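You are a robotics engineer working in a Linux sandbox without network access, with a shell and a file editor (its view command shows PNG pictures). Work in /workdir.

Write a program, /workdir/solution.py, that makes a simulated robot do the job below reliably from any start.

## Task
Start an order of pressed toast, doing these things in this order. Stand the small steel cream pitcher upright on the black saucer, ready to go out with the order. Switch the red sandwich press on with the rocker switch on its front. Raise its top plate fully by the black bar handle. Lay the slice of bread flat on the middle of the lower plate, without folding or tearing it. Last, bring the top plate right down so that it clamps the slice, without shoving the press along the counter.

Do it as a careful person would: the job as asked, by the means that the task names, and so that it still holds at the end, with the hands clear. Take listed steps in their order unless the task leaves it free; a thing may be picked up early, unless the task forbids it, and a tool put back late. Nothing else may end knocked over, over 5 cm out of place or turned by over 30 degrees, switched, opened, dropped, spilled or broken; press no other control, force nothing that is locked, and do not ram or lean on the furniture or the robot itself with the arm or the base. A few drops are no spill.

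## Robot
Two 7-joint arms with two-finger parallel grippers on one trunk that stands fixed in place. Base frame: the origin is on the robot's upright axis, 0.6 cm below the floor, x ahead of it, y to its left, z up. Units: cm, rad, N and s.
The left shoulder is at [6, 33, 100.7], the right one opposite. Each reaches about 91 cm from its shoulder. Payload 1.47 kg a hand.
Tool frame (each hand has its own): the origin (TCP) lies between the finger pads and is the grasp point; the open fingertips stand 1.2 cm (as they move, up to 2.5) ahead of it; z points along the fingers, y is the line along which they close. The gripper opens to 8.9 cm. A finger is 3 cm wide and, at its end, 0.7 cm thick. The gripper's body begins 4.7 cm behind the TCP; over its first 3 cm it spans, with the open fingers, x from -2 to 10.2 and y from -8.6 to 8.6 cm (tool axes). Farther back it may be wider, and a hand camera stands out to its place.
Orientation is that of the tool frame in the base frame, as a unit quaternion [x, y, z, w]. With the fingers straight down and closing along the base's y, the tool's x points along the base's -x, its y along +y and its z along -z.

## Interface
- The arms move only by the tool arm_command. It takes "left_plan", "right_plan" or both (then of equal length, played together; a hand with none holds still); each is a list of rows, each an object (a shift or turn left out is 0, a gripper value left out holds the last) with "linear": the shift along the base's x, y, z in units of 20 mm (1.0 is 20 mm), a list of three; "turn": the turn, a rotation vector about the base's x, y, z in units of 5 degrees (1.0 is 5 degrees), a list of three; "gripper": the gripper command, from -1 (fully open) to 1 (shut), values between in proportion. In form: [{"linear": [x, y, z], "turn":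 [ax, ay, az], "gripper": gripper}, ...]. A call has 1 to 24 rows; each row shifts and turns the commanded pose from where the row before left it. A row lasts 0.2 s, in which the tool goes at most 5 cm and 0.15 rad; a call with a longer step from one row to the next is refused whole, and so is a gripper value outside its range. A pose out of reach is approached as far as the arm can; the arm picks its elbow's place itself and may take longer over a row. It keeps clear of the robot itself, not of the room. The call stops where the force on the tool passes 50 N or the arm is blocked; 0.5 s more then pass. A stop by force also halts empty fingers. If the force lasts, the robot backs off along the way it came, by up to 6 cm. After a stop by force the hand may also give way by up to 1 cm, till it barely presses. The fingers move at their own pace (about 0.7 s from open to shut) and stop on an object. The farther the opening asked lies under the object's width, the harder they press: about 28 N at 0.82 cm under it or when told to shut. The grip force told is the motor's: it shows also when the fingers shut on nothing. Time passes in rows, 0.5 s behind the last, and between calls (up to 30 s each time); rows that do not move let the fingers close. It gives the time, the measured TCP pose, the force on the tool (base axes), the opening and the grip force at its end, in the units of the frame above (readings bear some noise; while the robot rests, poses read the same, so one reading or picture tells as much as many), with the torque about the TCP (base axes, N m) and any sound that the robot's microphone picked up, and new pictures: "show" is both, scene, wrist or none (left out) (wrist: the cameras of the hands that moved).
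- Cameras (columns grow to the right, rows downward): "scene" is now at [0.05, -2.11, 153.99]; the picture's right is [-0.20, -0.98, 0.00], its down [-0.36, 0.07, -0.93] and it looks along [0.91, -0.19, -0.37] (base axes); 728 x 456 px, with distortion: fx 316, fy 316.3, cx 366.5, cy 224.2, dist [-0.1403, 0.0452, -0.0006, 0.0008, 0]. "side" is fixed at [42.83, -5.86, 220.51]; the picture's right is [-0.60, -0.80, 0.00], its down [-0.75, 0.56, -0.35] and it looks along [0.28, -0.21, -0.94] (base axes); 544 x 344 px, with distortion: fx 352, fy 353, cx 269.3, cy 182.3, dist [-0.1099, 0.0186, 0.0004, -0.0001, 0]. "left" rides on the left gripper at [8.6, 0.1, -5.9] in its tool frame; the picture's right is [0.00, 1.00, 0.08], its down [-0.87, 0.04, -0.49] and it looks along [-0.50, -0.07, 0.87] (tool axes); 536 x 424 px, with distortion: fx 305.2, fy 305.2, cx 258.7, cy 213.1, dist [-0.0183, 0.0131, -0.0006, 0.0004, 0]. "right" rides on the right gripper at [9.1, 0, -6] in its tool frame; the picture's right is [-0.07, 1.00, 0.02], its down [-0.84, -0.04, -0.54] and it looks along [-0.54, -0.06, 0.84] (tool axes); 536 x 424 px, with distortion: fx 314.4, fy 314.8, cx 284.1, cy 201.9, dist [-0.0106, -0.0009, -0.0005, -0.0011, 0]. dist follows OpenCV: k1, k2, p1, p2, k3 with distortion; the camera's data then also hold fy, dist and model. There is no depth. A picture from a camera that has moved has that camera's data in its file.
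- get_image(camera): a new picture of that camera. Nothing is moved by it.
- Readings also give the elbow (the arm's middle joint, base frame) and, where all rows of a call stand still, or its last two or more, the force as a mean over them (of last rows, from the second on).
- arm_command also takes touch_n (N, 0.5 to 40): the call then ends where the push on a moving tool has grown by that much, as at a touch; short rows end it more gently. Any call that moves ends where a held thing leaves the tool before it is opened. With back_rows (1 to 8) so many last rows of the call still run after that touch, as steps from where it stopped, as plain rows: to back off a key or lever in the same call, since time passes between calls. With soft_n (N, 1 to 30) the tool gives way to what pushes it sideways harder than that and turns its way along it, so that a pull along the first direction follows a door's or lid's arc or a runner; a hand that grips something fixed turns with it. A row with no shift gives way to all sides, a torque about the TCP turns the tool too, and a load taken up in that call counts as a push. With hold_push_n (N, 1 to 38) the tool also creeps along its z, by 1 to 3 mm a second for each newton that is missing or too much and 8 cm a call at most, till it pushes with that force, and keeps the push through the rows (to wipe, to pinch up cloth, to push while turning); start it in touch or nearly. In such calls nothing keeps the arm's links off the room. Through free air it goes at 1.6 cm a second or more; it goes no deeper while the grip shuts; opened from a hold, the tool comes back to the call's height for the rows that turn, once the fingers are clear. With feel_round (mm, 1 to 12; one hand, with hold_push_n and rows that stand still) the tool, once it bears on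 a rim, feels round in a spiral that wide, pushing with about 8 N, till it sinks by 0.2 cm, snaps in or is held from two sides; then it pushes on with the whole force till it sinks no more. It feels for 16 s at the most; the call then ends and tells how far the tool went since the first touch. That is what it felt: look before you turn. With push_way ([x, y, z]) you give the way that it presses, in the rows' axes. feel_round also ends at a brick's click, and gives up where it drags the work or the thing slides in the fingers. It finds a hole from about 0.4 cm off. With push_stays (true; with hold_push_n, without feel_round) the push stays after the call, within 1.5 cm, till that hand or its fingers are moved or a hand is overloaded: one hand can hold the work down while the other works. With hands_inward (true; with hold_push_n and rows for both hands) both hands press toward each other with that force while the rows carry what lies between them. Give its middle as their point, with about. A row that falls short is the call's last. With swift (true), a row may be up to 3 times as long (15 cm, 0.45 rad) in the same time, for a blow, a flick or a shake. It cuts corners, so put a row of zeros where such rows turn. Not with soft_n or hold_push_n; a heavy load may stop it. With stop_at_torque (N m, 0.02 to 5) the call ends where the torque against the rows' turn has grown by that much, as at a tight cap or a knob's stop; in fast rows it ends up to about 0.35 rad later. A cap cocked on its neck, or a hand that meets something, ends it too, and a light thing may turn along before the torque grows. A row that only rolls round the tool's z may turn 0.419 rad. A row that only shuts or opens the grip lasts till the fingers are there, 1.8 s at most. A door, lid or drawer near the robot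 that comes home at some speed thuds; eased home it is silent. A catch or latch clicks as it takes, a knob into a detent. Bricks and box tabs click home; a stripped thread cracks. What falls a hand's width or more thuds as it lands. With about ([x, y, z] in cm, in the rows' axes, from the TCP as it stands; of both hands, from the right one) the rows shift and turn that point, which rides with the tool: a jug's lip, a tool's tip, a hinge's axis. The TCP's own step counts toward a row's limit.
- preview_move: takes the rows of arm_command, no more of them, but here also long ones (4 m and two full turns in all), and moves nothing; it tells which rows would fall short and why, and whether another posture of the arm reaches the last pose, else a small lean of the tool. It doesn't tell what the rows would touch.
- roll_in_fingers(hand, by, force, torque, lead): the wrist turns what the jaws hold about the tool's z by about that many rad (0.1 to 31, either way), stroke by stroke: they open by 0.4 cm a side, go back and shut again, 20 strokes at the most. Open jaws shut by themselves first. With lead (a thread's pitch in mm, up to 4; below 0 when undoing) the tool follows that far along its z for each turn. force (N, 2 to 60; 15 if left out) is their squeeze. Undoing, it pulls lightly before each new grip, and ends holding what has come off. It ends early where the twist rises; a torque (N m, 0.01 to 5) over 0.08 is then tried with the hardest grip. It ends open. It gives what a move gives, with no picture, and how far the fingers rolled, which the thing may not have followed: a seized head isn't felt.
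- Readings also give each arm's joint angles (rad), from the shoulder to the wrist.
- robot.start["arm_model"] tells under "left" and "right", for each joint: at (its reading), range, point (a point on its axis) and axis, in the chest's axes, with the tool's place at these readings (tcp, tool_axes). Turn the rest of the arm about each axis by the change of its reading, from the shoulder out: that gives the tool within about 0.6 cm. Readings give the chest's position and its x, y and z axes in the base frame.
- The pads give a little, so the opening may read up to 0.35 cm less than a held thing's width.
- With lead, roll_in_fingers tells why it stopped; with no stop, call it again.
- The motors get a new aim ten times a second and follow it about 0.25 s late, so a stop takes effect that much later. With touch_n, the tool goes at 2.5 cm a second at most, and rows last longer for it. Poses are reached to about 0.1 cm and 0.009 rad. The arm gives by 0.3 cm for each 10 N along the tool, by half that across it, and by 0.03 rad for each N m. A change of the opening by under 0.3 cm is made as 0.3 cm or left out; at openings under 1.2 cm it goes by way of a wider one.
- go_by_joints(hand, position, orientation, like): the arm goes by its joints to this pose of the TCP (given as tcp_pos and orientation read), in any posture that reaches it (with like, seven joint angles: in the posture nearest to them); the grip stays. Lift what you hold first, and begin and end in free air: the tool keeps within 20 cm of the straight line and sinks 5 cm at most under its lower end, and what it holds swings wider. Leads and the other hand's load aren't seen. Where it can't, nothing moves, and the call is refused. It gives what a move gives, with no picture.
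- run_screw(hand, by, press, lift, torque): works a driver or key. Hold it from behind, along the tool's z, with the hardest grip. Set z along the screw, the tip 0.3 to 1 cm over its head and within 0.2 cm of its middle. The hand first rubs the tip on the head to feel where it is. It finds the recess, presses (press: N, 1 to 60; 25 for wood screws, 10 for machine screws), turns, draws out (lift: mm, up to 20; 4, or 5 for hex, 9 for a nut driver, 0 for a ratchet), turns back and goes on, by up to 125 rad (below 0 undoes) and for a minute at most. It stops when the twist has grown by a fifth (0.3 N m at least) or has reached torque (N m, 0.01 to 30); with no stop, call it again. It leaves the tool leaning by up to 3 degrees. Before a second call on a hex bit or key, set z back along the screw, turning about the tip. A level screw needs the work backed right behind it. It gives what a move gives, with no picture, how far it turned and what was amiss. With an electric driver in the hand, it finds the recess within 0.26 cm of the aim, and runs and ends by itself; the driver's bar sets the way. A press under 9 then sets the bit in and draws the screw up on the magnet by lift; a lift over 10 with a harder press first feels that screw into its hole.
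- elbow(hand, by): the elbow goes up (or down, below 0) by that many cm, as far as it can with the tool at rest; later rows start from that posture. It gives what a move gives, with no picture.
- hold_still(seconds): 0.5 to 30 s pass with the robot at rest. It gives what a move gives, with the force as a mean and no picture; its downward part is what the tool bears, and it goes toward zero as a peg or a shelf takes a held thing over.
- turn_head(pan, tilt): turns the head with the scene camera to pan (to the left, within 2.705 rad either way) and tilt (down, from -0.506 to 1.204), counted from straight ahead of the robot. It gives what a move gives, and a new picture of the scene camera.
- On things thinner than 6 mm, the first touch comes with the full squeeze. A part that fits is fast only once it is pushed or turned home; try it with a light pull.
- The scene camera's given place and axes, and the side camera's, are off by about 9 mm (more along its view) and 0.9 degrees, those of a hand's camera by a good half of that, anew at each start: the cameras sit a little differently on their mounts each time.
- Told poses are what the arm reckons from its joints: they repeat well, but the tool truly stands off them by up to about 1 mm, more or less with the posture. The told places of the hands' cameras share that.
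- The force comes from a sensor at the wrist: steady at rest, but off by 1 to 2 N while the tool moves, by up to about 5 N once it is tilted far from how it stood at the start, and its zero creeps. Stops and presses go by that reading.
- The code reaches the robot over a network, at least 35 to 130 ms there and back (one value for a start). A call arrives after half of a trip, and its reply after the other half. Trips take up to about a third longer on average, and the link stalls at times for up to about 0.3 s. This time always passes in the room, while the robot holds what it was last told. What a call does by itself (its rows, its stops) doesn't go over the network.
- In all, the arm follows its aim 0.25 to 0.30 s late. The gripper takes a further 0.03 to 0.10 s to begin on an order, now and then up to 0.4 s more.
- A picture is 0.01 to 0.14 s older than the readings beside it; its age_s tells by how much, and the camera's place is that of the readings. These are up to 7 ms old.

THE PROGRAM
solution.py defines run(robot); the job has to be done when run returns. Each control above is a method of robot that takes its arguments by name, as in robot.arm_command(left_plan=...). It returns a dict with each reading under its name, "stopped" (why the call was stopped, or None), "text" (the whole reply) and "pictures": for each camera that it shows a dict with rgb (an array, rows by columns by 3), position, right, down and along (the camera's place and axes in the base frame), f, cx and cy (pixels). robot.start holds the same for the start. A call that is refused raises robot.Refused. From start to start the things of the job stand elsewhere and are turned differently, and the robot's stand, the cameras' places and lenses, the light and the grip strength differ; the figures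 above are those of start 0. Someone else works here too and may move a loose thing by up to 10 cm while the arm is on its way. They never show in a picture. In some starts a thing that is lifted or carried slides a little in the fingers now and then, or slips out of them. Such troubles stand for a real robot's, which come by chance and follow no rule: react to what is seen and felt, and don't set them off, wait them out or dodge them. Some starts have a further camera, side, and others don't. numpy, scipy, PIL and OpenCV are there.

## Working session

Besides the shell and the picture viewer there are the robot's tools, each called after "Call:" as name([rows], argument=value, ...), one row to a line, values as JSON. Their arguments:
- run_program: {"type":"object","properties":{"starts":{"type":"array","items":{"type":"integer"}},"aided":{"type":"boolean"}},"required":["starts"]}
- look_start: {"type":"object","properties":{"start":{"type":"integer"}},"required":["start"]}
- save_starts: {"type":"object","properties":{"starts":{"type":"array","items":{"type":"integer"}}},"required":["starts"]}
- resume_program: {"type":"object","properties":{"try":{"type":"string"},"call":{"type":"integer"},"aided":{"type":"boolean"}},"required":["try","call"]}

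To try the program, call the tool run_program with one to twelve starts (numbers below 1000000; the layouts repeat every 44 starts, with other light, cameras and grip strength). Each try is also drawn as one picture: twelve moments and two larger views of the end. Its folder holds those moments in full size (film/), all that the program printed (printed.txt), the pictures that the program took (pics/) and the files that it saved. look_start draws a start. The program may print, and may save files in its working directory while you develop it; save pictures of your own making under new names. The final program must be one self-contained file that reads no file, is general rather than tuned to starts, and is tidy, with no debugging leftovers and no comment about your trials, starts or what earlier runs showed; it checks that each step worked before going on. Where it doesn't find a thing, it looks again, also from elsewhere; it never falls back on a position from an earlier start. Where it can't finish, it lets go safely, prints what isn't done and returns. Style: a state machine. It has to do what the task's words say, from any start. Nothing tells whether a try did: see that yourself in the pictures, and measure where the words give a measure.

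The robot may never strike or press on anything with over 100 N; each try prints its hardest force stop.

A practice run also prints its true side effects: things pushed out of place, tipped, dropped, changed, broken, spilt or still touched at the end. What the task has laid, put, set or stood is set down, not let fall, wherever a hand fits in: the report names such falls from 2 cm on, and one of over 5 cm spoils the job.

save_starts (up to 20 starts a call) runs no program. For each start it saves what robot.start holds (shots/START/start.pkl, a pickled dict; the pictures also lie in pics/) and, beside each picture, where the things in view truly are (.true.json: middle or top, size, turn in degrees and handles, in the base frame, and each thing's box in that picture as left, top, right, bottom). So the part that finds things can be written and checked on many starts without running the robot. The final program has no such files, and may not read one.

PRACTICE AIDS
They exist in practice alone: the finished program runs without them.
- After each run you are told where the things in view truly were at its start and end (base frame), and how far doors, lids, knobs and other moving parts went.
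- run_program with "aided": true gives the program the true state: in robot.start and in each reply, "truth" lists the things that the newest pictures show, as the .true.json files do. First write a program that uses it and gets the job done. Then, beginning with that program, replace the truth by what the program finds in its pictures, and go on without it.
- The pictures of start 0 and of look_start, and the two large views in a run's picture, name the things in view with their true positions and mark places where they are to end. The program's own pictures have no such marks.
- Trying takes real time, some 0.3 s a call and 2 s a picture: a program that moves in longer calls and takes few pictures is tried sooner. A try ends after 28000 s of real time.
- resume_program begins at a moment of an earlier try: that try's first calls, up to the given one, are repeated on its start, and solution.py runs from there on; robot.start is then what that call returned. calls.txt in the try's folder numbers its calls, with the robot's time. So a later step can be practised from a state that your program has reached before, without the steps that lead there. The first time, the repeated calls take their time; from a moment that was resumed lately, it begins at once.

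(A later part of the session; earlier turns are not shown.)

View /workdir/pics/m0.png

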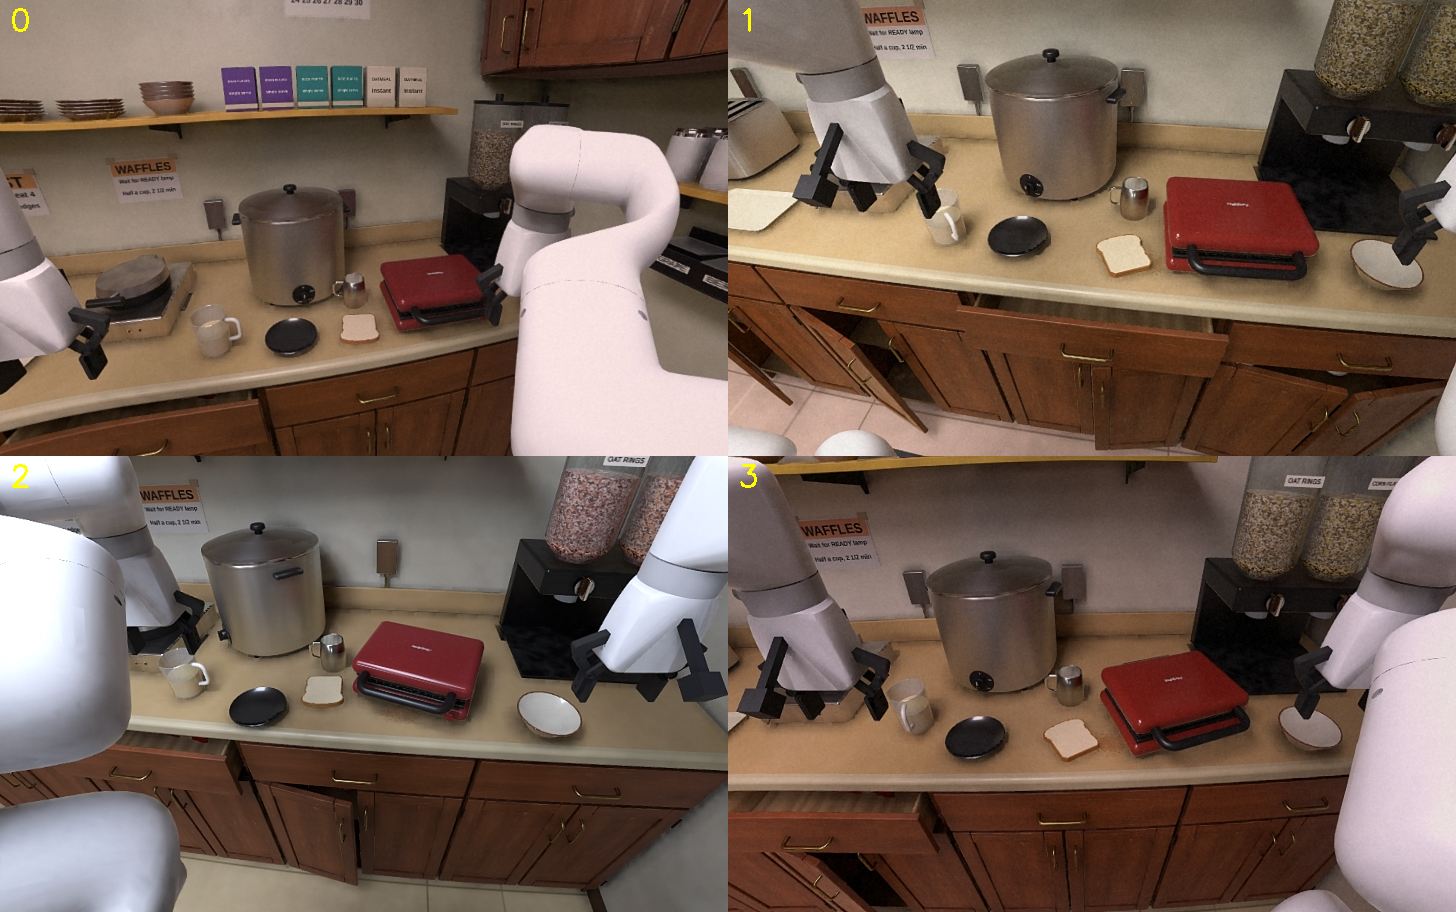

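View /workdir/pics/m4.png

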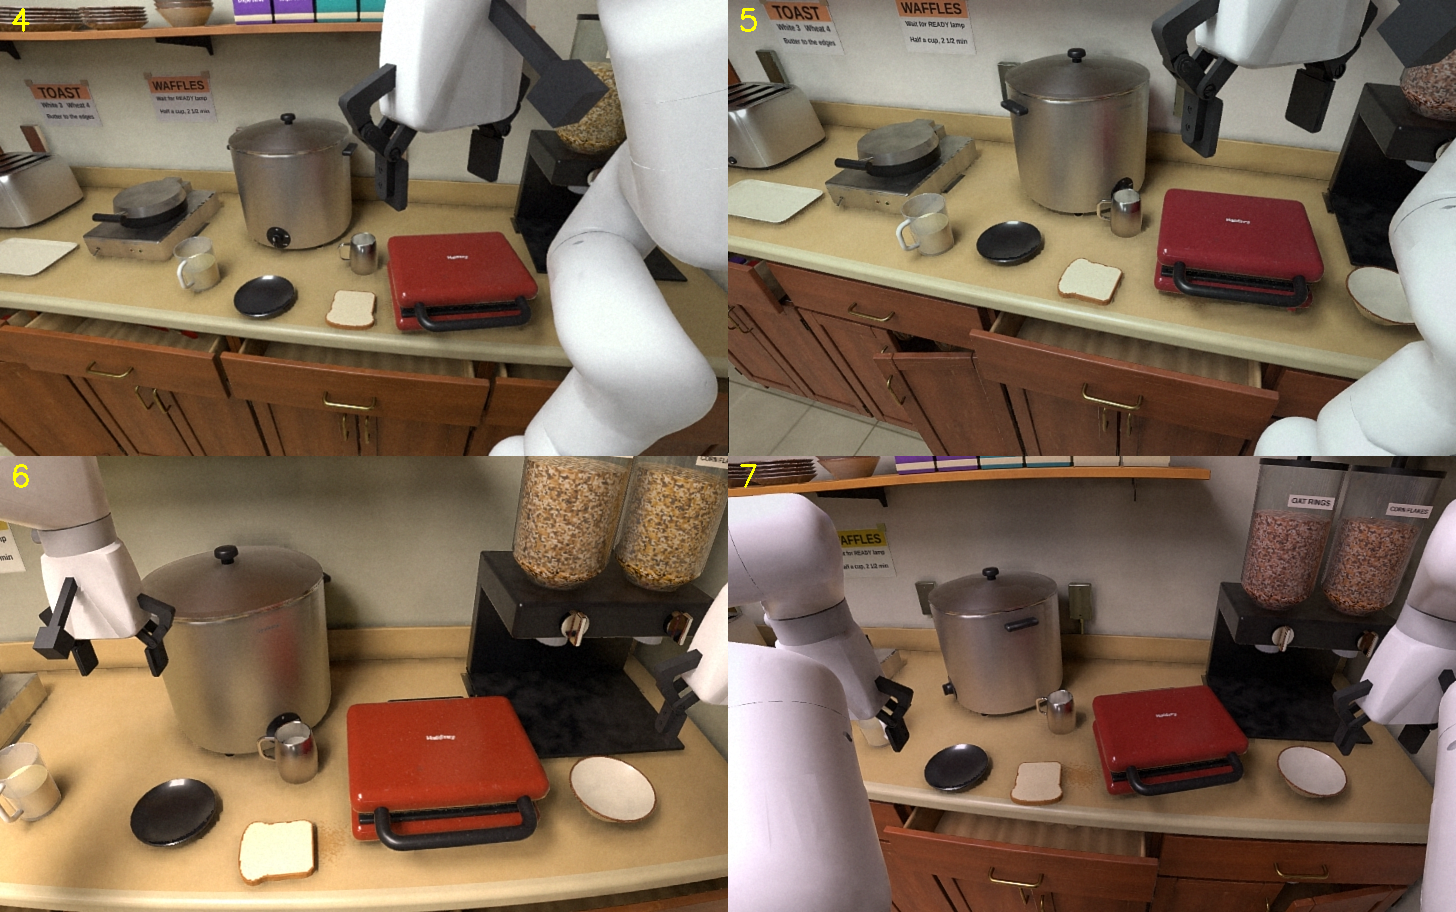

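View /workdir/pics/m16.png

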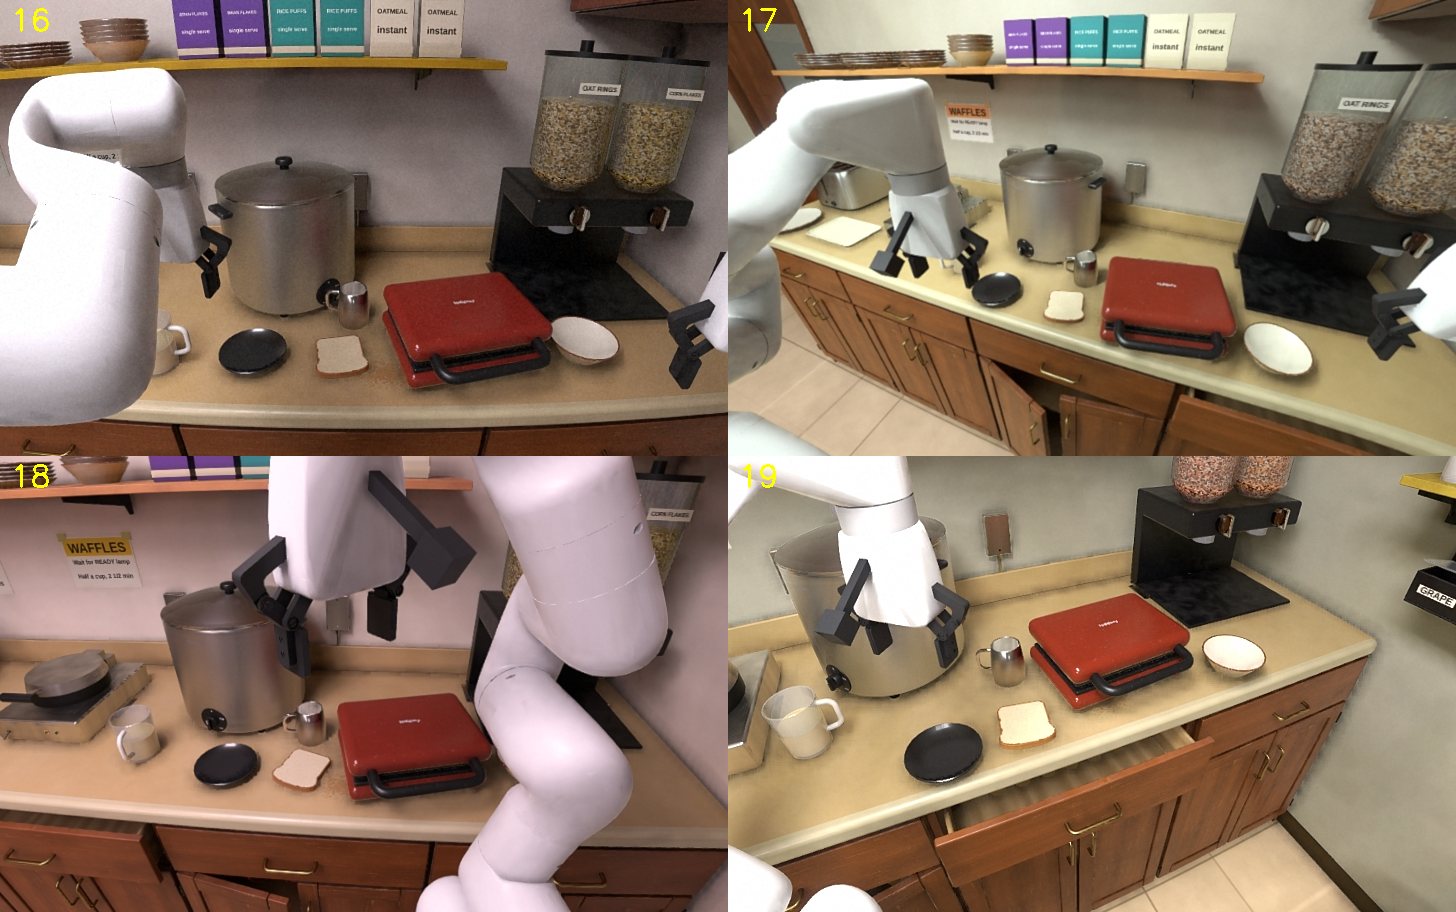

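```bash
cd /workdir; cat > tab.py <<'E'
import pickle, json, glob, numpy as np, sys
def truth(s):
    T={}
    for f in sorted(glob.glob(f'shots/{s}/pics/*.true.json')):
        for x in json.load(open(f))['things']: T.setdefault(x['name'],x)
    return T
if __name__=='__main__':
  for s in sorted(int(p.split('/')[1]) for p in glob.glob('shots/*')):
    if len(sys.argv)>1 and s<int(sys.argv[1]): continue
    T=truth(s)
    if not T: continue
    d=pickle.load(open(f'shots/{s}/start.pkl','rb'))
    p=T['sandwich press plate']; piv=np.array(p['pivot']); h=np.array(p['handles'][0])
    u=(piv-h)[:2]; L=np.linalg.norm(u); u/=L; v=np.array([-u[1],u[0]])
    z0=T['saucer']['foot_top_z'][0]
    def loc(q): q=np.array(q); return '(%5.1f %5.1f)'%((q-piv)[:2]@u,(q-piv)[:2]@v)
    yaw=np.degrees(np.arctan2(u[1],u[0]))
    print(s,'piv',piv[:2],'yaw %3.0f L %.1f z0 %.1f'%(yaw,L,z0),'pit',loc(T['cream pitcher']['centre']),'%3.0f'%(T['cream pitcher']['yaw']-yaw),'sau',loc(T['saucer']['centre']),'br',loc(T['slice of bread']['centre']),'sw',loc(T['sandwich press switch']['handles'][0]) if 'sandwich press switch' in T else '', 'side' in d['pictures'])
E
python3 tab.py; python3 -c "
import cv2,numpy as np
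a=cv2.imread('pics/m8.png');b=cv2.imread('pics/m12.png')
cv2.imwrite('pics/m.png',cv2.resize(np.vstack([a,b]),None,fx=.7,fy=.7,interpolation=cv2.INTER_AREA))"
```

```text
0 piv [ 88.3 -38.1] yaw  -0 L 30.1 z0 92.0 pit ( -6.2  25.6)  81 sau (-20.6  43.8) br (-20.0  24.8) sw (-25.6 -11.1) True
2 piv [ 83.3 -17.8] yaw -22 L 30.0 z0 91.5 pit (-14.7  26.9) 110 sau (-38.4  34.4) br (-26.1  22.4) sw (-25.7 -11.0) True
3 piv [ 78.8 -16.1] yaw  18 L 30.1 z0 91.3 pit (  2.3  23.1)  73 sau ( -6.8  48.0) br (-13.7  26.0) sw  True
4 piv [ 56.8 -62.4] yaw -28 L 30.1 z0 91.8 pit (  0.1  22.3)  93 sau (-11.2  45.1) br (-16.2  24.2) sw (-25.7 -11.0) True
5 piv [ 57.  -62.2] yaw -35 L 30.2 z0 90.9 pit ( -4.4  24.9) 100 sau (-15.4  47.9) br (-23.5  27.8) sw  True
6 piv [66.5 -7. ] yaw   6 L 30.1 z0 90.7 pit ( -7.0  25.8)  85 sau (-17.1  44.6) br (-24.7  26.5) sw (-25.7 -11.1) True
7 piv [75.4 -8.5] yaw  11 L 30.1 z0 92.2 pit (  2.3  23.6)  63 sau (-10.8  47.2) br (-17.5  29.0) sw (-25.7 -11.0) True
8 piv [ 56.2 -62.9] yaw -28 L 30.1 z0 92.1 pit (  1.5  21.7)  86 sau ( -6.6  46.1) br (-16.6  26.2) sw (-25.7 -11.0) True
9 piv [ 45.8 -65.1] yaw -34 L 30.1 z0 91.9 pit ( -0.1  23.2)  71 sau ( -9.6  45.4) br (-21.0  28.6) sw  True
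10 piv [ 79.7 -13. ] yaw  21 L 30.1 z0 91.1 pit (  1.9  20.6)  85 sau ( -8.1  47.2) br (-11.9  27.6) sw (-25.7 -11.0) True
11 piv [ 74.3 -14.2] yaw  -7 L 30.1 z0 91.9 pit ( -8.8  27.9)  87 sau (-22.5  45.9) br (-26.5  25.3) sw (-25.7 -11.0) True
12 piv [ 72.6 -17.9] yaw   0 L 30.1 z0 90.7 pit ( -9.6  26.3) 111 sau (-23.5  48.2) br (-21.9  25.5) sw (-25.7 -11.0) True
13 piv [ 82.6 -15. ] yaw -13 L 30.1 z0 90.8 pit ( -9.2  25.9) 100 sau (-31.1  43.1) br (-31.0  21.5) sw (-25.6 -11.1) True
14 piv [ 80.9 -16.3] yaw   5 L 30.1 z0 92.1 pit ( -4.6  25.0) 104 sau (-25.5  46.8) br (-24.8  24.2) sw (-25.6 -10.9) True
15 piv [ 49.8 -68.5] yaw -34 L 30.1 z0 90.4 pit ( -3.6  22.6)  83 sau (-12.4  39.3) br (-15.3  25.3) sw (-25.7 -11.0) True
16 piv [83.9 -6.6] yaw  18 L 30.1 z0 92.2 pit (  1.2  22.3)  69 sau ( -7.7  44.3) br (-11.7  26.1) sw (-25.6 -11.0) True
17 piv [75.  -3.7] yaw   3 L 30.0 z0 92.3 pit ( -0.9  23.7)  89 sau (-11.5  46.8) br (-13.8  25.7) sw (-25.6 -11.1) True
18 piv [ 49.1 -68.9] yaw -34 L 30.1 z0 90.5 pit ( -0.2  22.8)  91 sau ( -8.8  41.5) br (-12.4  24.2) sw (-25.7 -11.0) True
19 piv [84.9 27.3] yaw  46 L 30.1 z0 92.4 pit ( -5.1  22.9)  66 sau (-22.1  41.0) br (-22.0  24.7) sw (-25.7 -10.9) True
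```

View /workdir/pics/m.png

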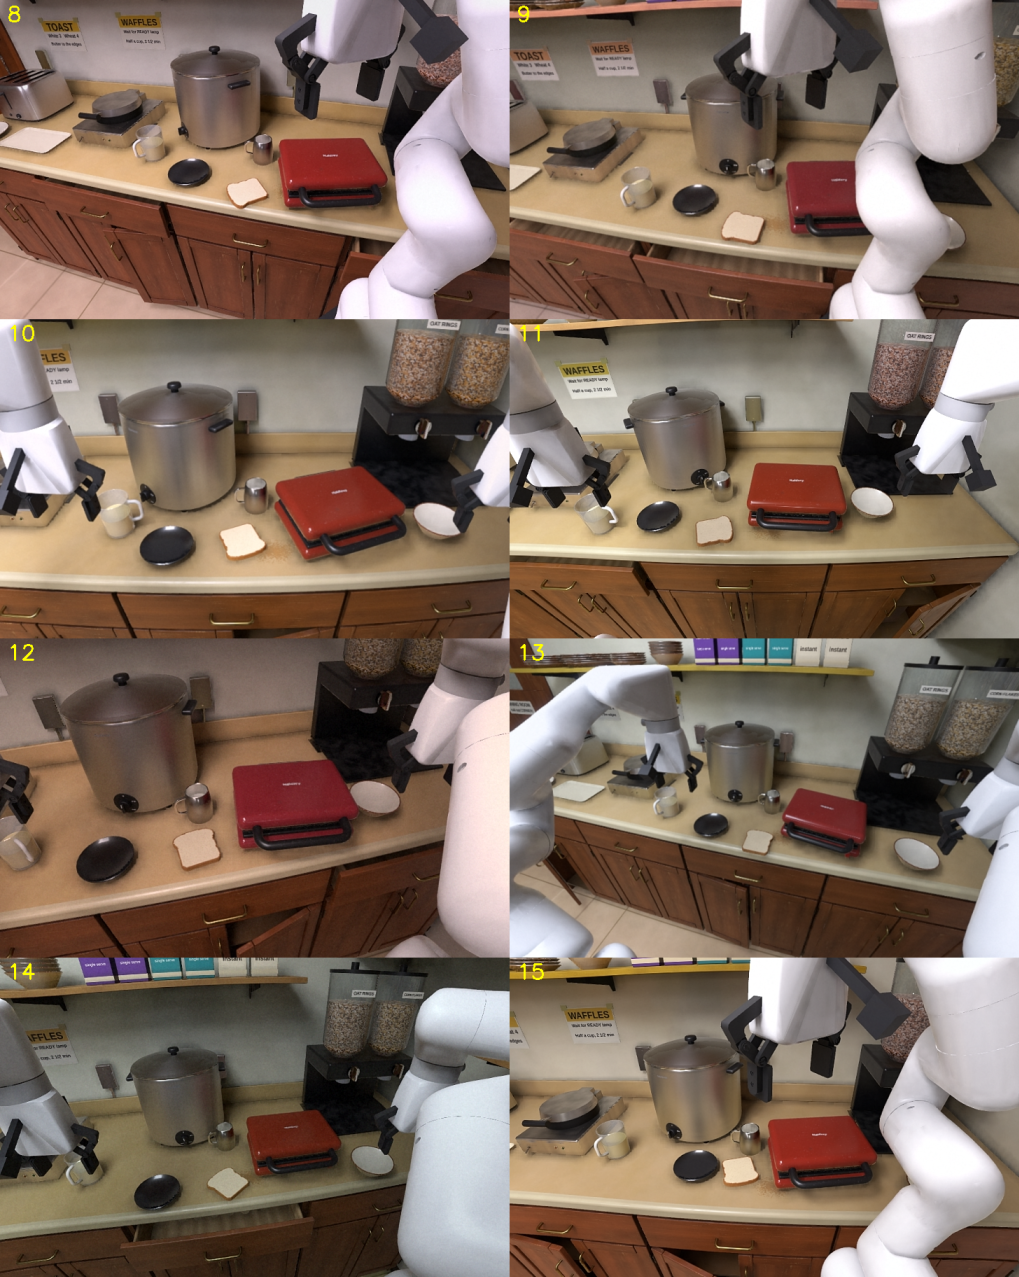

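```bash
cd /workdir; mkdir -p dev; cat > dev/base.py <<'E'
import numpy as np, cv2, time, os, pickle
from scipy.spatial.transform import Rotation as Rot
UP=np.array([0,0,1.])
def unit(v): v=np.asarray(v,float); return v/np.linalg.norm(v)
def heading(a): return np.array([np.cos(a),np.sin(a),0.])
def tool_frame(az,pitch,roll=0.):
    """az: heading of the fingers, pitch: below level, roll 0: camera on top (degrees)."""
    az,pitch,roll=np.radians([az,pitch,roll])
    z=heading(az)*np.cos(pitch)-UP*np.sin(pitch)
    x=heading(az)*np.sin(pitch)+UP*np.cos(pitch)
    return np.column_stack([x,np.cross(z,x),z])@Rot.from_rotvec([0,0,roll]).as_matrix()
def gcmd(w): return float(np.clip(1-2*w/8.89,-1,1))
def lead(w): return np.sqrt(5.5**2-(w/2-.9)**2)-2.99
class Bot:
    def __init__(s,robot):
        s.r=robot; s.last=dict(robot.start); s.T={}; s.upd(robot.start); s.t0=time.time()
    def upd(s,r):
        s.last.update(r)
        for x in r.get('truth') or []: s.T[x['name']]=x
        return r
    def pos(s,h): return np.array(s.last[h+'_tcp_pos'])
    def R(s,h): return Rot.from_quat(s.last[h+'_orientation']).as_matrix()
    def q(s,h): return np.array(s.last[h+'_joint angles'])
    def F(s,h): return np.array(s.last[h+'_wrist_force'])
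    def rows(s,h,way,step=4.,astep=.13):
        p,R=s.pos(h),s.R(h); rows=[]
        for p1,R1 in way:
            p1=p if p1 is None else np.array(p1,float); R1=R if R1 is None else R1
            d=p1-p; w=Rot.from_matrix(R1@R.T).as_rotvec()
            n=int(max(1,np.ceil(np.linalg.norm(d)/step),np.ceil(np.linalg.norm(w)/astep)))
            rows+=[{'linear':(d/n/2).tolist(),'turn':(np.degrees(w)/n/5).tolist()} for _ in range(n)]
            p,R=p1,R1
        return rows
    def say(s,h,tag):
        l=s.last
        print(tag,'t',l['t'],'p',l[h+'_tcp_pos'],'F',l[h+'_wrist_force'],'w',l[h+'_opening'],'g',l[h+'_grip_force'],'stop',l['stopped'])
    def path(s,h,way,step=4.,astep=.13,w=None,tag='',**kw):
        rows=s.rows(h,way,step,astep)
        if w is not None: rows[0]['gripper']=gcmd(w)
        for i in range(0,len(rows),24):
            r=s.upd(s.r.arm_command(**{h+'_plan':rows[i:i+24]},**kw))
            if r['stopped']: break
        if tag is not None: s.say(h,tag)
        return r
    def move(s,h,p=None,R=None,**kw): return s.path(h,[(p,R)],**kw)
    def by(s,h,d,**kw): return s.path(h,[(s.pos(h)+d,None)],**kw)
    def grip(s,h,w,tag='grip'):
        r=s.upd(s.r.arm_command(**{h+'_plan':[{'gripper':gcmd(w)}]})); s.say(h,tag); return r
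    def joints(s,h,p,R,like=None):
        kw={} if like is None else {'like':[float(a) for a in like]}
        r=s.upd(s.r.go_by_joints(hand=h,position=[float(a) for a in p],orientation=Rot.from_matrix(R).as_quat().tolist(),**kw)); s.say(h,'joints'); print(s.q(h)); return r
    def pic(s,c): return s.upd(s.r.get_image(camera=c))['pictures'][c]
E
cat > dev/e1.py <<'E'
def run(robot):
    b=Bot(robot); print(os.getcwd(), type(robot.start['truth']), list(b.T))
    h='left'
    br=np.array(b.T['slice of bread']['centre']); pit=np.array(b.T['cream pitcher']['centre'])
    r=b.joints(h,[36,20,122],tool_frame(0,90),like=[0,0,0,1.5,0,1.5,0]); print(r['text'])
    r=robot.preview_move(left_plan=[{'linear':[10,0,0]},{'linear':[30,0,0]}]); print(r)
    r=b.move(h,br+[-4,0,12],tool_frame(0,60)); print(r['text']); print({k:v for k,v in r.items() if k not in('text','pictures')}.keys())
    r=robot.get_image(camera=h); print(r.keys(), r['text'])
    b.move(h,pit+[-14,0,12],tool_frame(0,35)); b.pic(h)
    b.move(h,br+[-16,0,6],tool_frame(-30,20)); b.pic(h)
    b.move(h,[36,20,122],tool_frame(0,90))
    b.move(h,[30,0,132],tool_frame(-90,0,0)); b.upd(robot.turn_head(pan=0,tilt=.6)); 
    b.grip(h,0); b.pic('scene'); b.pic(h)
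    b.move(h,[30,0,132],tool_frame(-90,0,55)); b.pic('scene')
    b.grip(h,3); b.pic('scene')
    b.grip(h,8.9); b.pic('scene')
    b.move(h,[30,0,132],tool_frame(-90,0,-35)); b.pic('scene')
    b.move(h,[33,33,122],tool_frame(0,90))
    h='right'
    sw=np.array(b.T['sandwich press switch']['centre'])
    r=b.joints(h,[36,-25,122],tool_frame(0,90),like=[0,0,0,1.5,0,1.5,0])
    b.move(h,sw+[-12,0,3],tool_frame(0,35)); b.pic(h); print(b.q(h))
    b.move(h,sw+[-4,8,22],tool_frame(0,45)); b.pic(h); print(b.q(h))
E
cat dev/base.py dev/e1.py > solution.py
```

```text
(no output)
```

Call:
run_program(starts=[11], aided=true)

```text
start 11: the program ran to its end; ended at 43 s after 28 calls; force stops 0; side effects: none; picture: runs/002_start11/film.png
truly, at the start (base frame, cm): cream pitcher middle [69.0, 14.6, 96.4], turned 80.0 degrees; saucer middle [57.6, 34.1, 93.0], turned 158.0 degrees; sandwich press switch middle [47.7, -22.0, 94.7], turned to -7.0 degrees (shut -7.0, open 7.0); sandwich press plate middle [60.3, -12.5, 101.2], turned to -0.0 degrees (shut 0.0, open 100.0); slice of bread middle [51.1, 14.2, 92.6]; bowl middle [58.0, -38.9, 94.3], turned -166.0 degrees; batter cup middle [54.2, 51.4, 97.5], turned -102.0 degrees; sugar pourer middle [31.0, -67.9, 142.1], turned -157.0 degrees; oat ring knob middle [69.4, -48.0, 118.4], turned to 0.0 degrees (shut 0.0, open 300.0); sugar pourer middle [22.1, -67.2, 142.1], turned -176.0 degrees; sugar pourer lid middle [31.0, -67.8, 148.1], turned to -0.0 degrees (shut 0.0, open 100.0); grape bin lid middle [25.1, -75.4, 118.5], turned to -0.0 degrees (shut 0.0, open 85.0)
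truly, at the end (base frame, cm): cream pitcher middle [69.0, 14.6, 96.4], turned 80.0 degrees; saucer middle [57.6, 34.1, 93.0], turned 158.0 degrees; sandwich press switch middle [47.7, -22.0, 94.7], turned to -7.0 degrees (shut -7.0, open 7.0); sandwich press plate middle [60.3, -12.5, 101.2], turned to -0.0 degrees (shut 0.0, open 100.0); slice of bread middle [51.1, 14.2, 92.6]; sandwich press middle [62.6, -12.8, 95.3], turned -97.0 degrees; bowl middle [58.0, -38.9, 94.3], turned -166.0 degrees; batter cup middle [54.2, 51.4, 97.5], turned -102.0 degrees; oat ring knob middle [69.4, -48.0, 118.4], turned to 0.0 degrees (shut 0.0, open 300.0)
truly, parts that move: sandwich press switch turns from -7 (shut) to 7 (open) degrees: -7 at the start, -7 to -7 on the way, -7 at the end; sandwich press plate turns from 0 (shut) to 100 (open) degrees: -0 at the start, -0 to -0 on the way, -0 at the end; oat ring knob turns from 0 (shut) to 300 (open) degrees: 0 at the start, 0 to 0 on the way, 0 at the end; sugar pourer lid turns from 0 (shut) to 100 (open) degrees: -0 at the start, -0 to -0 on the way, -0 at the end; grape bin lid turns from 0 (shut) to 85 (open) degrees: -0 at the start, -0 to -0 on the way, -0 at the end; soup kettle heat dial turns from 210 (shut) to 0 (open) degrees: 210 at the start, 210 to 210 on the way, 210 at the end; soup drawer slides from 0 (shut) to 340 (open) mm: 0 at the start, 0 to 0 on the way, 0 at the end; cereal drawer slides from 0 (shut) to 340 (open) mm: 0 at the start, 0 to 0 on the way, 0 at the end
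F [-0.1, -0.1, -0.2] w 8.9 g 0.1 stop None
t: 5.5
left_tcp_pos: [47.1, 14.16, 104.62]
left_orientation: [0.966, 0.001, 0.258, -0.003]
left_wrist_force: [-0.1, -0.1, -0.2]
left_wrist_torque: [0.0, -0.07, -0.02]
left_opening: 8.9
left_grip_force: 0.1
left_joint angles: [0.216, -0.431, 0.274, 2.396, -0.201, 0.709, 0.616]
left_elbow: [-1.8, 33.2, 129.41]
right_tcp_pos: [32.65, -33.0, 122.99]
right_orientation: [-0.001, 1.0, 0.001, 0.0]
right_wrist_force: [0.1, 0.0, 0.1]
right_wrist_torque: [0.01, 0.01, 0.0]
right_opening: 8.9
right_grip_force: 0.3
right_joint angles: [0.911, -0.66, -0.449, 1.738, -0.293, 1.995, -2.721]
right_elbow: [-0.89, -45.59, 126.79]
left joints allow a turn about the tool's z of: [4.014, -3.316]
chest position: [0.02, -0.0, 100.71]
chest axes: [[1.0, 0.0, 0.0], [0.0, 1.0, 0.0], [0.0, 0.0, 1.0]]
head pan, tilt: [-0.056, 0.628]
dict_keys(['stopped', 't', 'left_tcp_pos', 'left_orientation', 'left_wrist_force', 'left_wrist_torque', 'left_opening', 'left_grip_force', 'left_joint angles', 'left_elbow', 'right_tcp_pos', 'right_orientation', 'right_wrist_force', 'right_wrist_torque', 'right_opening', 'right_grip_force', 'right_joint angles', 'right_elbow', "left joints allow a turn about the tool's z of", 'chest position', 'chest axes', 'head pan, tilt', 'truth'])
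dict_keys(['stopped', 'text', 'taken', 'truth', 'pictures']) taken
 t 7.1 p [55.02, 14.6, 108.47] F [0.6, 0.1, -0.2] w 8.9 g 0.0 stop None
 t 9.9 p [34.97, 14.19, 98.6] F [-0.3, -0.3, -0.4] w 8.9 g 0.1 stop None
 t 13.9 p [35.93, 20.0, 121.99] F [-0.1, -0.4, 0.0] w 8.9 g 0.0 stop None
 t 18.1 p [30.08, -0.09, 132.04] F [-0.6, 0.9, -0.6] w 8.9 g 0.0 stop None
grip t 20.8 p [30.09, -0.08, 132.04] F [-0.3, 0.8, -0.8] w 0.0 g 22.5 stop None
 t 23.3 p [30.04, 0.02, 131.99] F [-0.3, 0.8, -0.5] w 0.0 g 22.6 stop None
grip t 24.5 p [30.05, 0.03, 132.0] F [-0.2, 0.8, -0.5] w 3.01 g 0.1 stop None
grip t 25.9 p [30.05, 0.03, 132.0] F [-0.3, 0.7, -0.4] w 8.9 g 0.1 stop None
 t 29.3 p [30.02, 0.09, 132.03] F [-0.2, 1.0, -0.6] w 8.9 g 0.0 stop None
 t 33.0 p [32.95, 32.98, 121.96] F [-0.1, 0.4, -0.2] w 8.9 g 0.0 stop None
joints t 37.2 p [36.01, -25.03, 121.96] F [0.1, 0.0, 0.1] w 8.9 g 0.0 stop None
[ 0.237 -0.424  0.016  1.71   0.003  1.854  0.255]
 t 40.5 p [35.66, -21.97, 97.79] F [-1.6, 1.2, -0.2] w 8.9 g 0.0 stop None
[ 0.833 -1.265 -0.325  3.143 -1.335  0.792  1.403]
 t 42.5 p [43.71, -13.97, 116.67] F [-2.0, 1.0, -0.6] w 8.9 g 0.2 stop None
[ 1.112 -0.686 -0.302  2.306 -0.866  1.052  1.094]
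```

```bash
cd /workdir; ls runs/002_start11 runs/002_start11/pics runs/002_start11/film; head -3 runs/002_start11/printed.txt | cut -c1-300; grep -n -i "reach\|short" runs/002_start11/printed.txt | cut -c1-1200; head -8 runs/002_start11/calls.txt | cut -c1-200
cat > mont.py <<'E'
import sys,cv2,numpy as np
def mont(files,cols=3,w=536,h=424,out='pics/m.png'):
    ims=[]
    for f in files:
        im=cv2.imread(f) if isinstance(f,str) else f
        s=min(w/im.shape[1],h/im.shape[0]); im=cv2.resize(im,None,fx=s,fy=s,interpolation=cv2.INTER_AREA if s<1 else cv2.INTER_CUBIC)[:h,:w]
        c=np.zeros((h,w,3),np.uint8); c[:im.shape[0],:im.shape[1]]=im
        if isinstance(f,str): cv2.putText(c,f.split('/')[-1][:-4],(3,14),0,.5,(0,255,255),1)
        ims.append(c)
    while len(ims)%cols: ims.append(np.zeros((h,w,3),np.uint8))
    cv2.imwrite(out,np.vstack([np.hstack(ims[i:i+cols]) for i in range(0,len(ims),cols)]))
if __name__=='__main__':
    mont(sys.argv[4:],*map(int,sys.argv[1:4]))
E
python3 mont.py 3 536 424 runs/002_start11/pics/*[1-9]*_{left,right}.png
```

```text
runs/002_start11:
calls.txt
film
film.png
pics
printed.txt
solution.py

runs/002_start11/film:
00_0s.png
01_6s.png
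02_14s.png
03_19s.png
04_21s.png
05_23s.png
06_25s.png
07_26s.png
08_29s.png
09_37s.png
10_42s.png
11_43s.png

runs/002_start11/pics:
000_left.json
000_left.png
000_right.json
000_right.png
000_scene.json
000_scene.png
000_side.json
000_side.png
005_left.json
005_left.png
007_left.json
007_left.png
009_left.json
009_left.png
013_scene.json
013_scene.png
015_scene.json
015_scene.png
016_left.json
016_left.png
018_scene.json
018_scene.png
020_scene.json
020_scene.png
022_scene.json
022_scene.png
024_scene.json
024_scene.png
029_right.json
029_right.png
032_right.json
032_right.png
/workdir/runs/002_start11 <class 'list'> ['cream pitcher', 'saucer', 'sandwich press switch', 'sandwich press plate', 'slice of bread', 'bowl', 'batter cup', 'sugar pourer', 'oat ring knob', 'sugar pourer lid', 'grape bin lid']
joints t 3.5 p [36.02, 20.0, 121.96] F [-0.2, 0.2, 0.0] w 8.9 g 0.1 stop None
[ 0.279 -0.375  0.086  1.67   0.037  1.843  0.37 ]
24:{'stopped': None, 'text': 'left hand would fall short: row 2 (row 2: the arm is stretched; short by 58.2 cm and 0.0 rad; no clear posture reaches the last pose from here)', 'left hand would fall short': 'row 2 (row 2: the arm is stretched; short by 58.2 cm and 0.0 rad; no clear posture reaches the last pose from here)', 'truth': [{'name': 'cream pitcher', 'centre': [69.0, 14.6, 96.4], 'size': [10.7, 7.6, 9.0], 'yaw': 80.0, 'tilt': 0, 'foot_top_z': [91.9, 100.9], 'handles': [[69.8, 19.4, 97.1]]}, {'name': 'saucer', 'centre': [57.6, 34.1, 93.0], 'size': [14.4, 14.4, 2.1], 'yaw': 158.0, 'tilt': 0, 'foot_top_z': [91.9, 94.1]}, {'name': 'sandwich press switch', 'centre': [47.7, -22.0, 94.7], 'handles': [[47.4, -22.0, 94.0]], 'moves': 'turns', 'axis': [-0.12, -0.99, 0.0], 'pivot': [47.8, -22.0, 94.7], 'now': -7.0, 'shut_open': [-7.0, 7.0]}, {'name':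 'sandwich press plate', 'centre': [60.3, -12.5, 101.2], 'handles': [[44.4, -10.5, 100.5]], 'moves': 'turns', 'axis': [0.12, 0.99, 0.0], 'pivot': [74.3, -14.2, 99.1], 'now': -0.0, 'shut_open': [0.0, 100.0]}, {'name': 'slice of bread', 'centre': [51.1, 14.2, 92.6], 'corners': [[45.5, 18.2, 92.3], [47.1, 8.7, 92.9], [56.8, 10.5, 92.6], [54.1,
1 3.5 s go_by_joints
2 3.6 s preview_move
3 5.5 s arm_command
4 5.7 s get_image
5 7.1 s arm_command
6 7.3 s get_image
7 9.9 s arm_command
8 10.1 s get_image
```

View /workdir/pics/m.png

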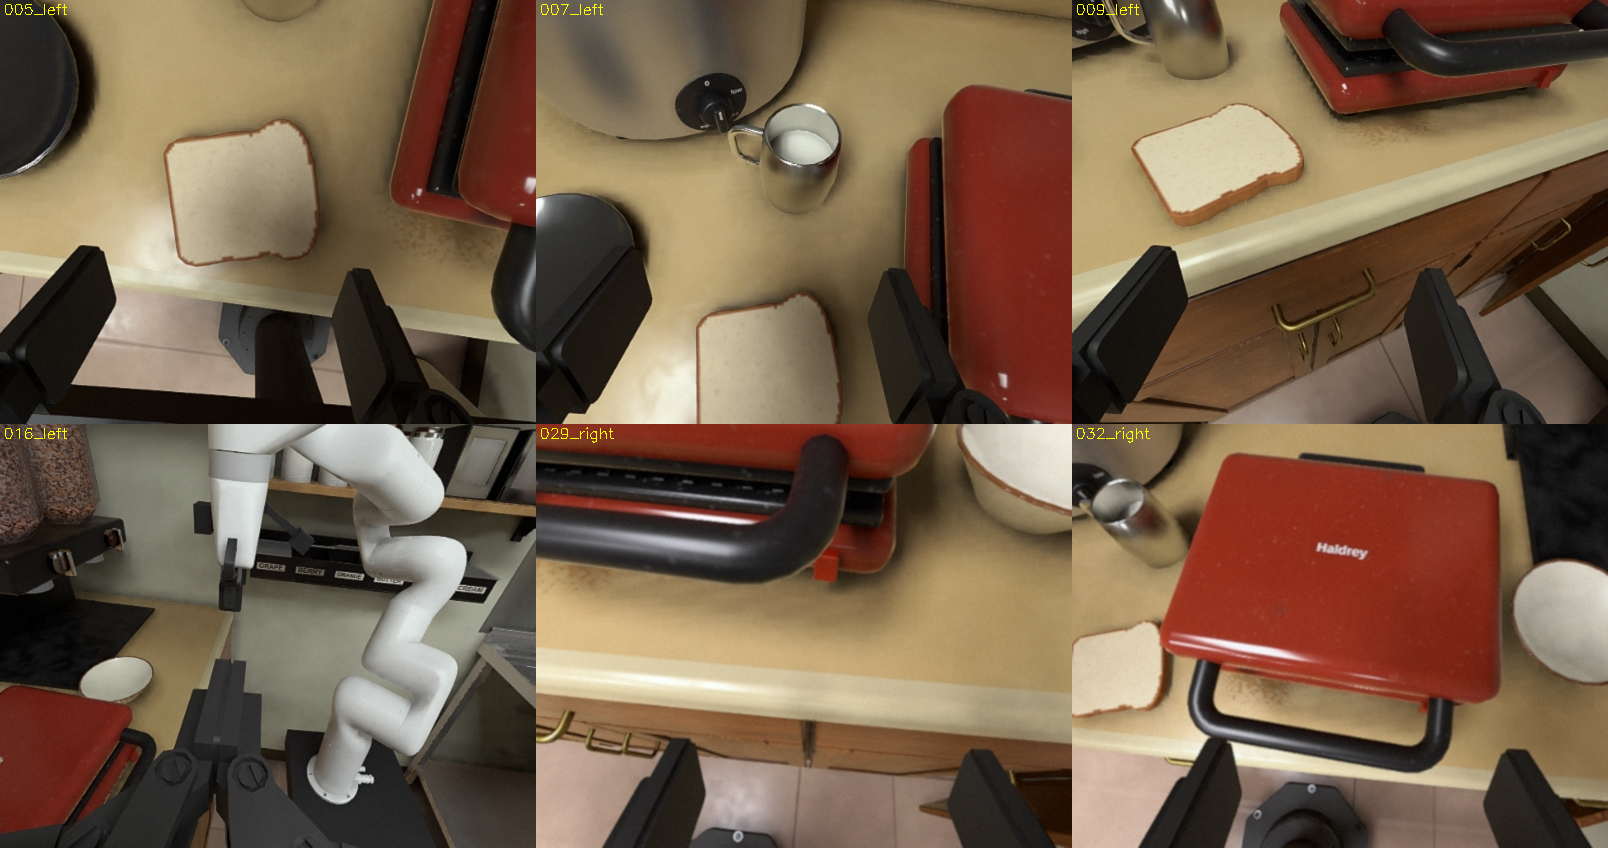

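```bash
cd /workdir; cat > dev/cam.py <<'E'
import numpy as np, cv2, json
def load(f):
    f=f[:-4] if f.endswith('.png') else f
    d=json.load(open(f+'.json')); d['rgb']=cv2.imread(f+'.png')[:,:,::-1].copy(); return d
class Cam:
    def __init__(s,d):
        s.rgb=d['rgb']; s.c=np.array(d['position'],float); s.A=np.array([d['right'],d['down'],d['along']],float)
        s.K=np.array([[d['f'],0,d['cx']],[0,d.get('fy',d['f']),d['cy']],[0,0,1.]]); s.d=np.array(d.get('dist',[0]*5),float)
    def px(s,P):
        P=np.asarray(P,float); X=(P.reshape(-1,3)-s.c)@s.A.T
        return cv2.projectPoints(X,np.zeros(3),np.zeros(3),s.K,s.d)[0].reshape(P.shape[:-1]+(2,))
    def ray(s,uv):
        n=cv2.undistortPointsIter(np.asarray(uv,float).reshape(-1,1,2),s.K,s.d,None,None,(3,50,1e-6)).reshape(-1,2)
        return np.c_[n,np.ones(len(n))]@s.A
    def on(s,uv,z):
        r=s.ray(uv); return s.c+r*((z-s.c[2])/r[:,2])[:,None]
    def plane(s,o,ex,ey,w,h,res,grid=0):
        a=(np.arange(int(w/res))*res-w/2); b=(np.arange(int(h/res))*res-h/2)
        P=np.array(o)+a[None,:,None]*np.array(ex)+b[:,None,None]*np.array(ey)
        m=s.px(P).astype(np.float32); im=cv2.remap(s.rgb[:,:,::-1],m[...,0],m[...,1],cv2.INTER_CUBIC)
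        if grid:
            g=im.copy()
            for k in range(-50,50):
                c=(0,255,0) if k%5==0 else (255,200,0)
                x=int(round((k*grid+w/2)/res)); cv2.line(g,(x,0),(x,9999),c,1); y=int(round((k*grid+h/2)/res)); cv2.line(g,(0,y),(9999,y),c,1)
            im=cv2.addWeighted(im,.75,g,.25,0)
        return im
E
cat > t.py <<'E'
from dev.cam import *
from mont import mont
d='runs/002_start11/pics/'
a=Cam(load(d+'005_left')).plane([51.1,14.2,93.15],[0,-1,0],[-1,0,0],20,20,.04,1)
b=Cam(load(d+'007_left')).plane([69,14.6,100.9],[0,-1,0],[-1,0,0],20,20,.04,1)
mont([a,b,d+'015_scene.png',d+'018_scene.png',d+'020_scene.png',d+'022_scene.png'],3,530,440)
E
python3 t.py
```

```text
(no output)
```

View /workdir/pics/m.png

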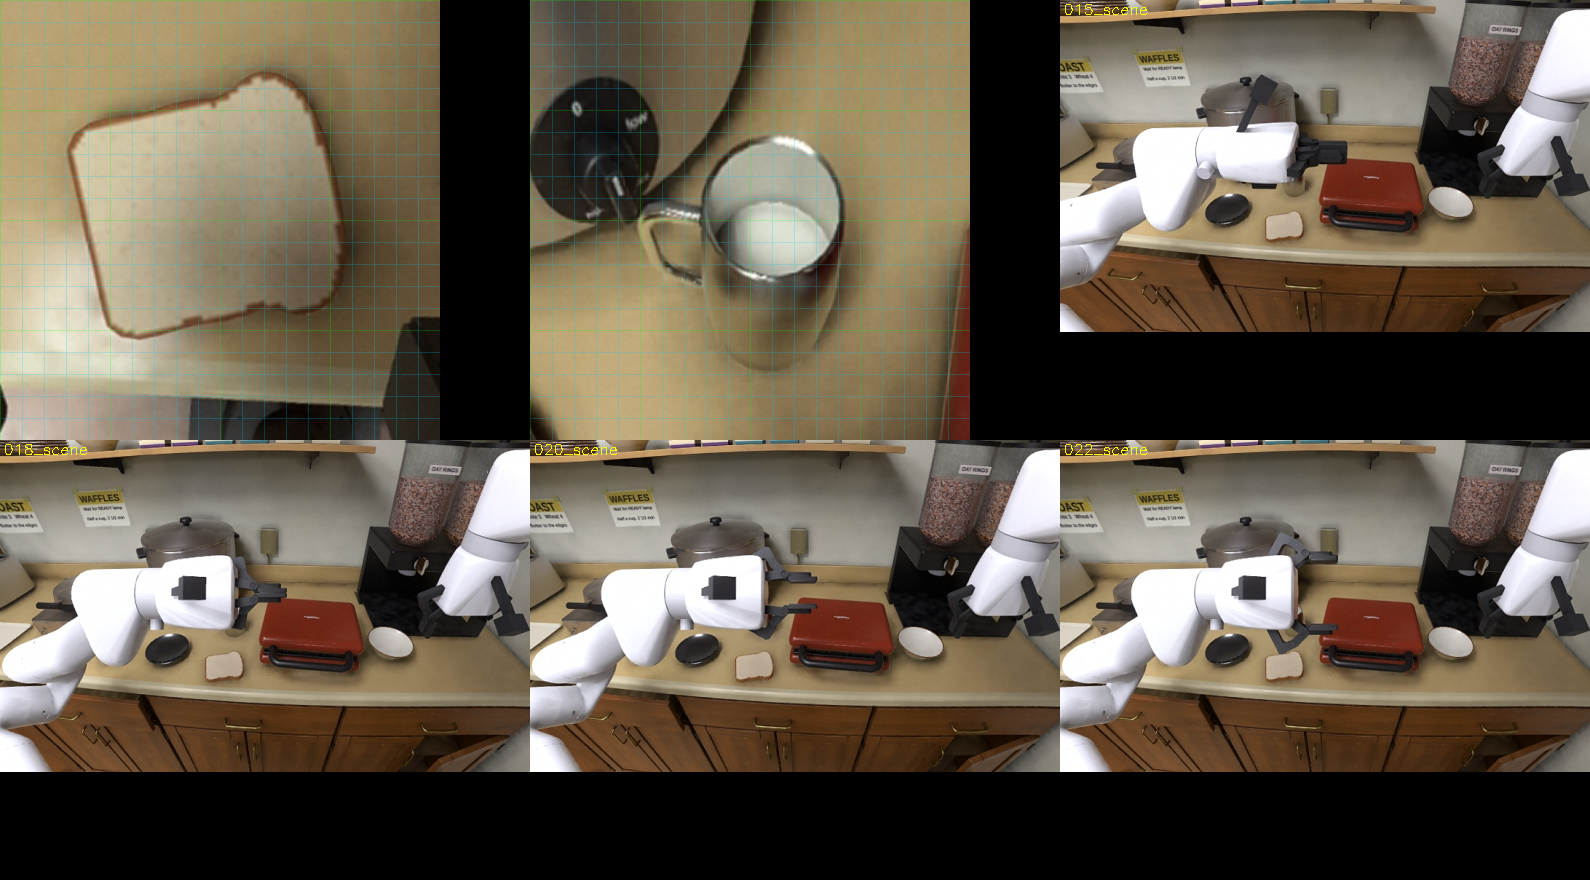

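```bash
cd /workdir; cat > t.py <<'E'
from dev.cam import *
from dev.base import *
from mont import mont
d='runs/002_start11/pics/'
ims=[]
for f,roll in(('018',55),('020',55),('022',55),('024',-35)):
    R=tool_frame(-90,0,roll); ax=R[:,1] if roll>0 else -R[:,0]
    ims.append(Cam(load(d+f+'_scene')).plane(np.array([30,0,132])-10*R[:,2],R[:,2],ax,40,24,.05,1))
mont(ims,2,800,480)
E
python3 t.py
```

```text
(no output)
```

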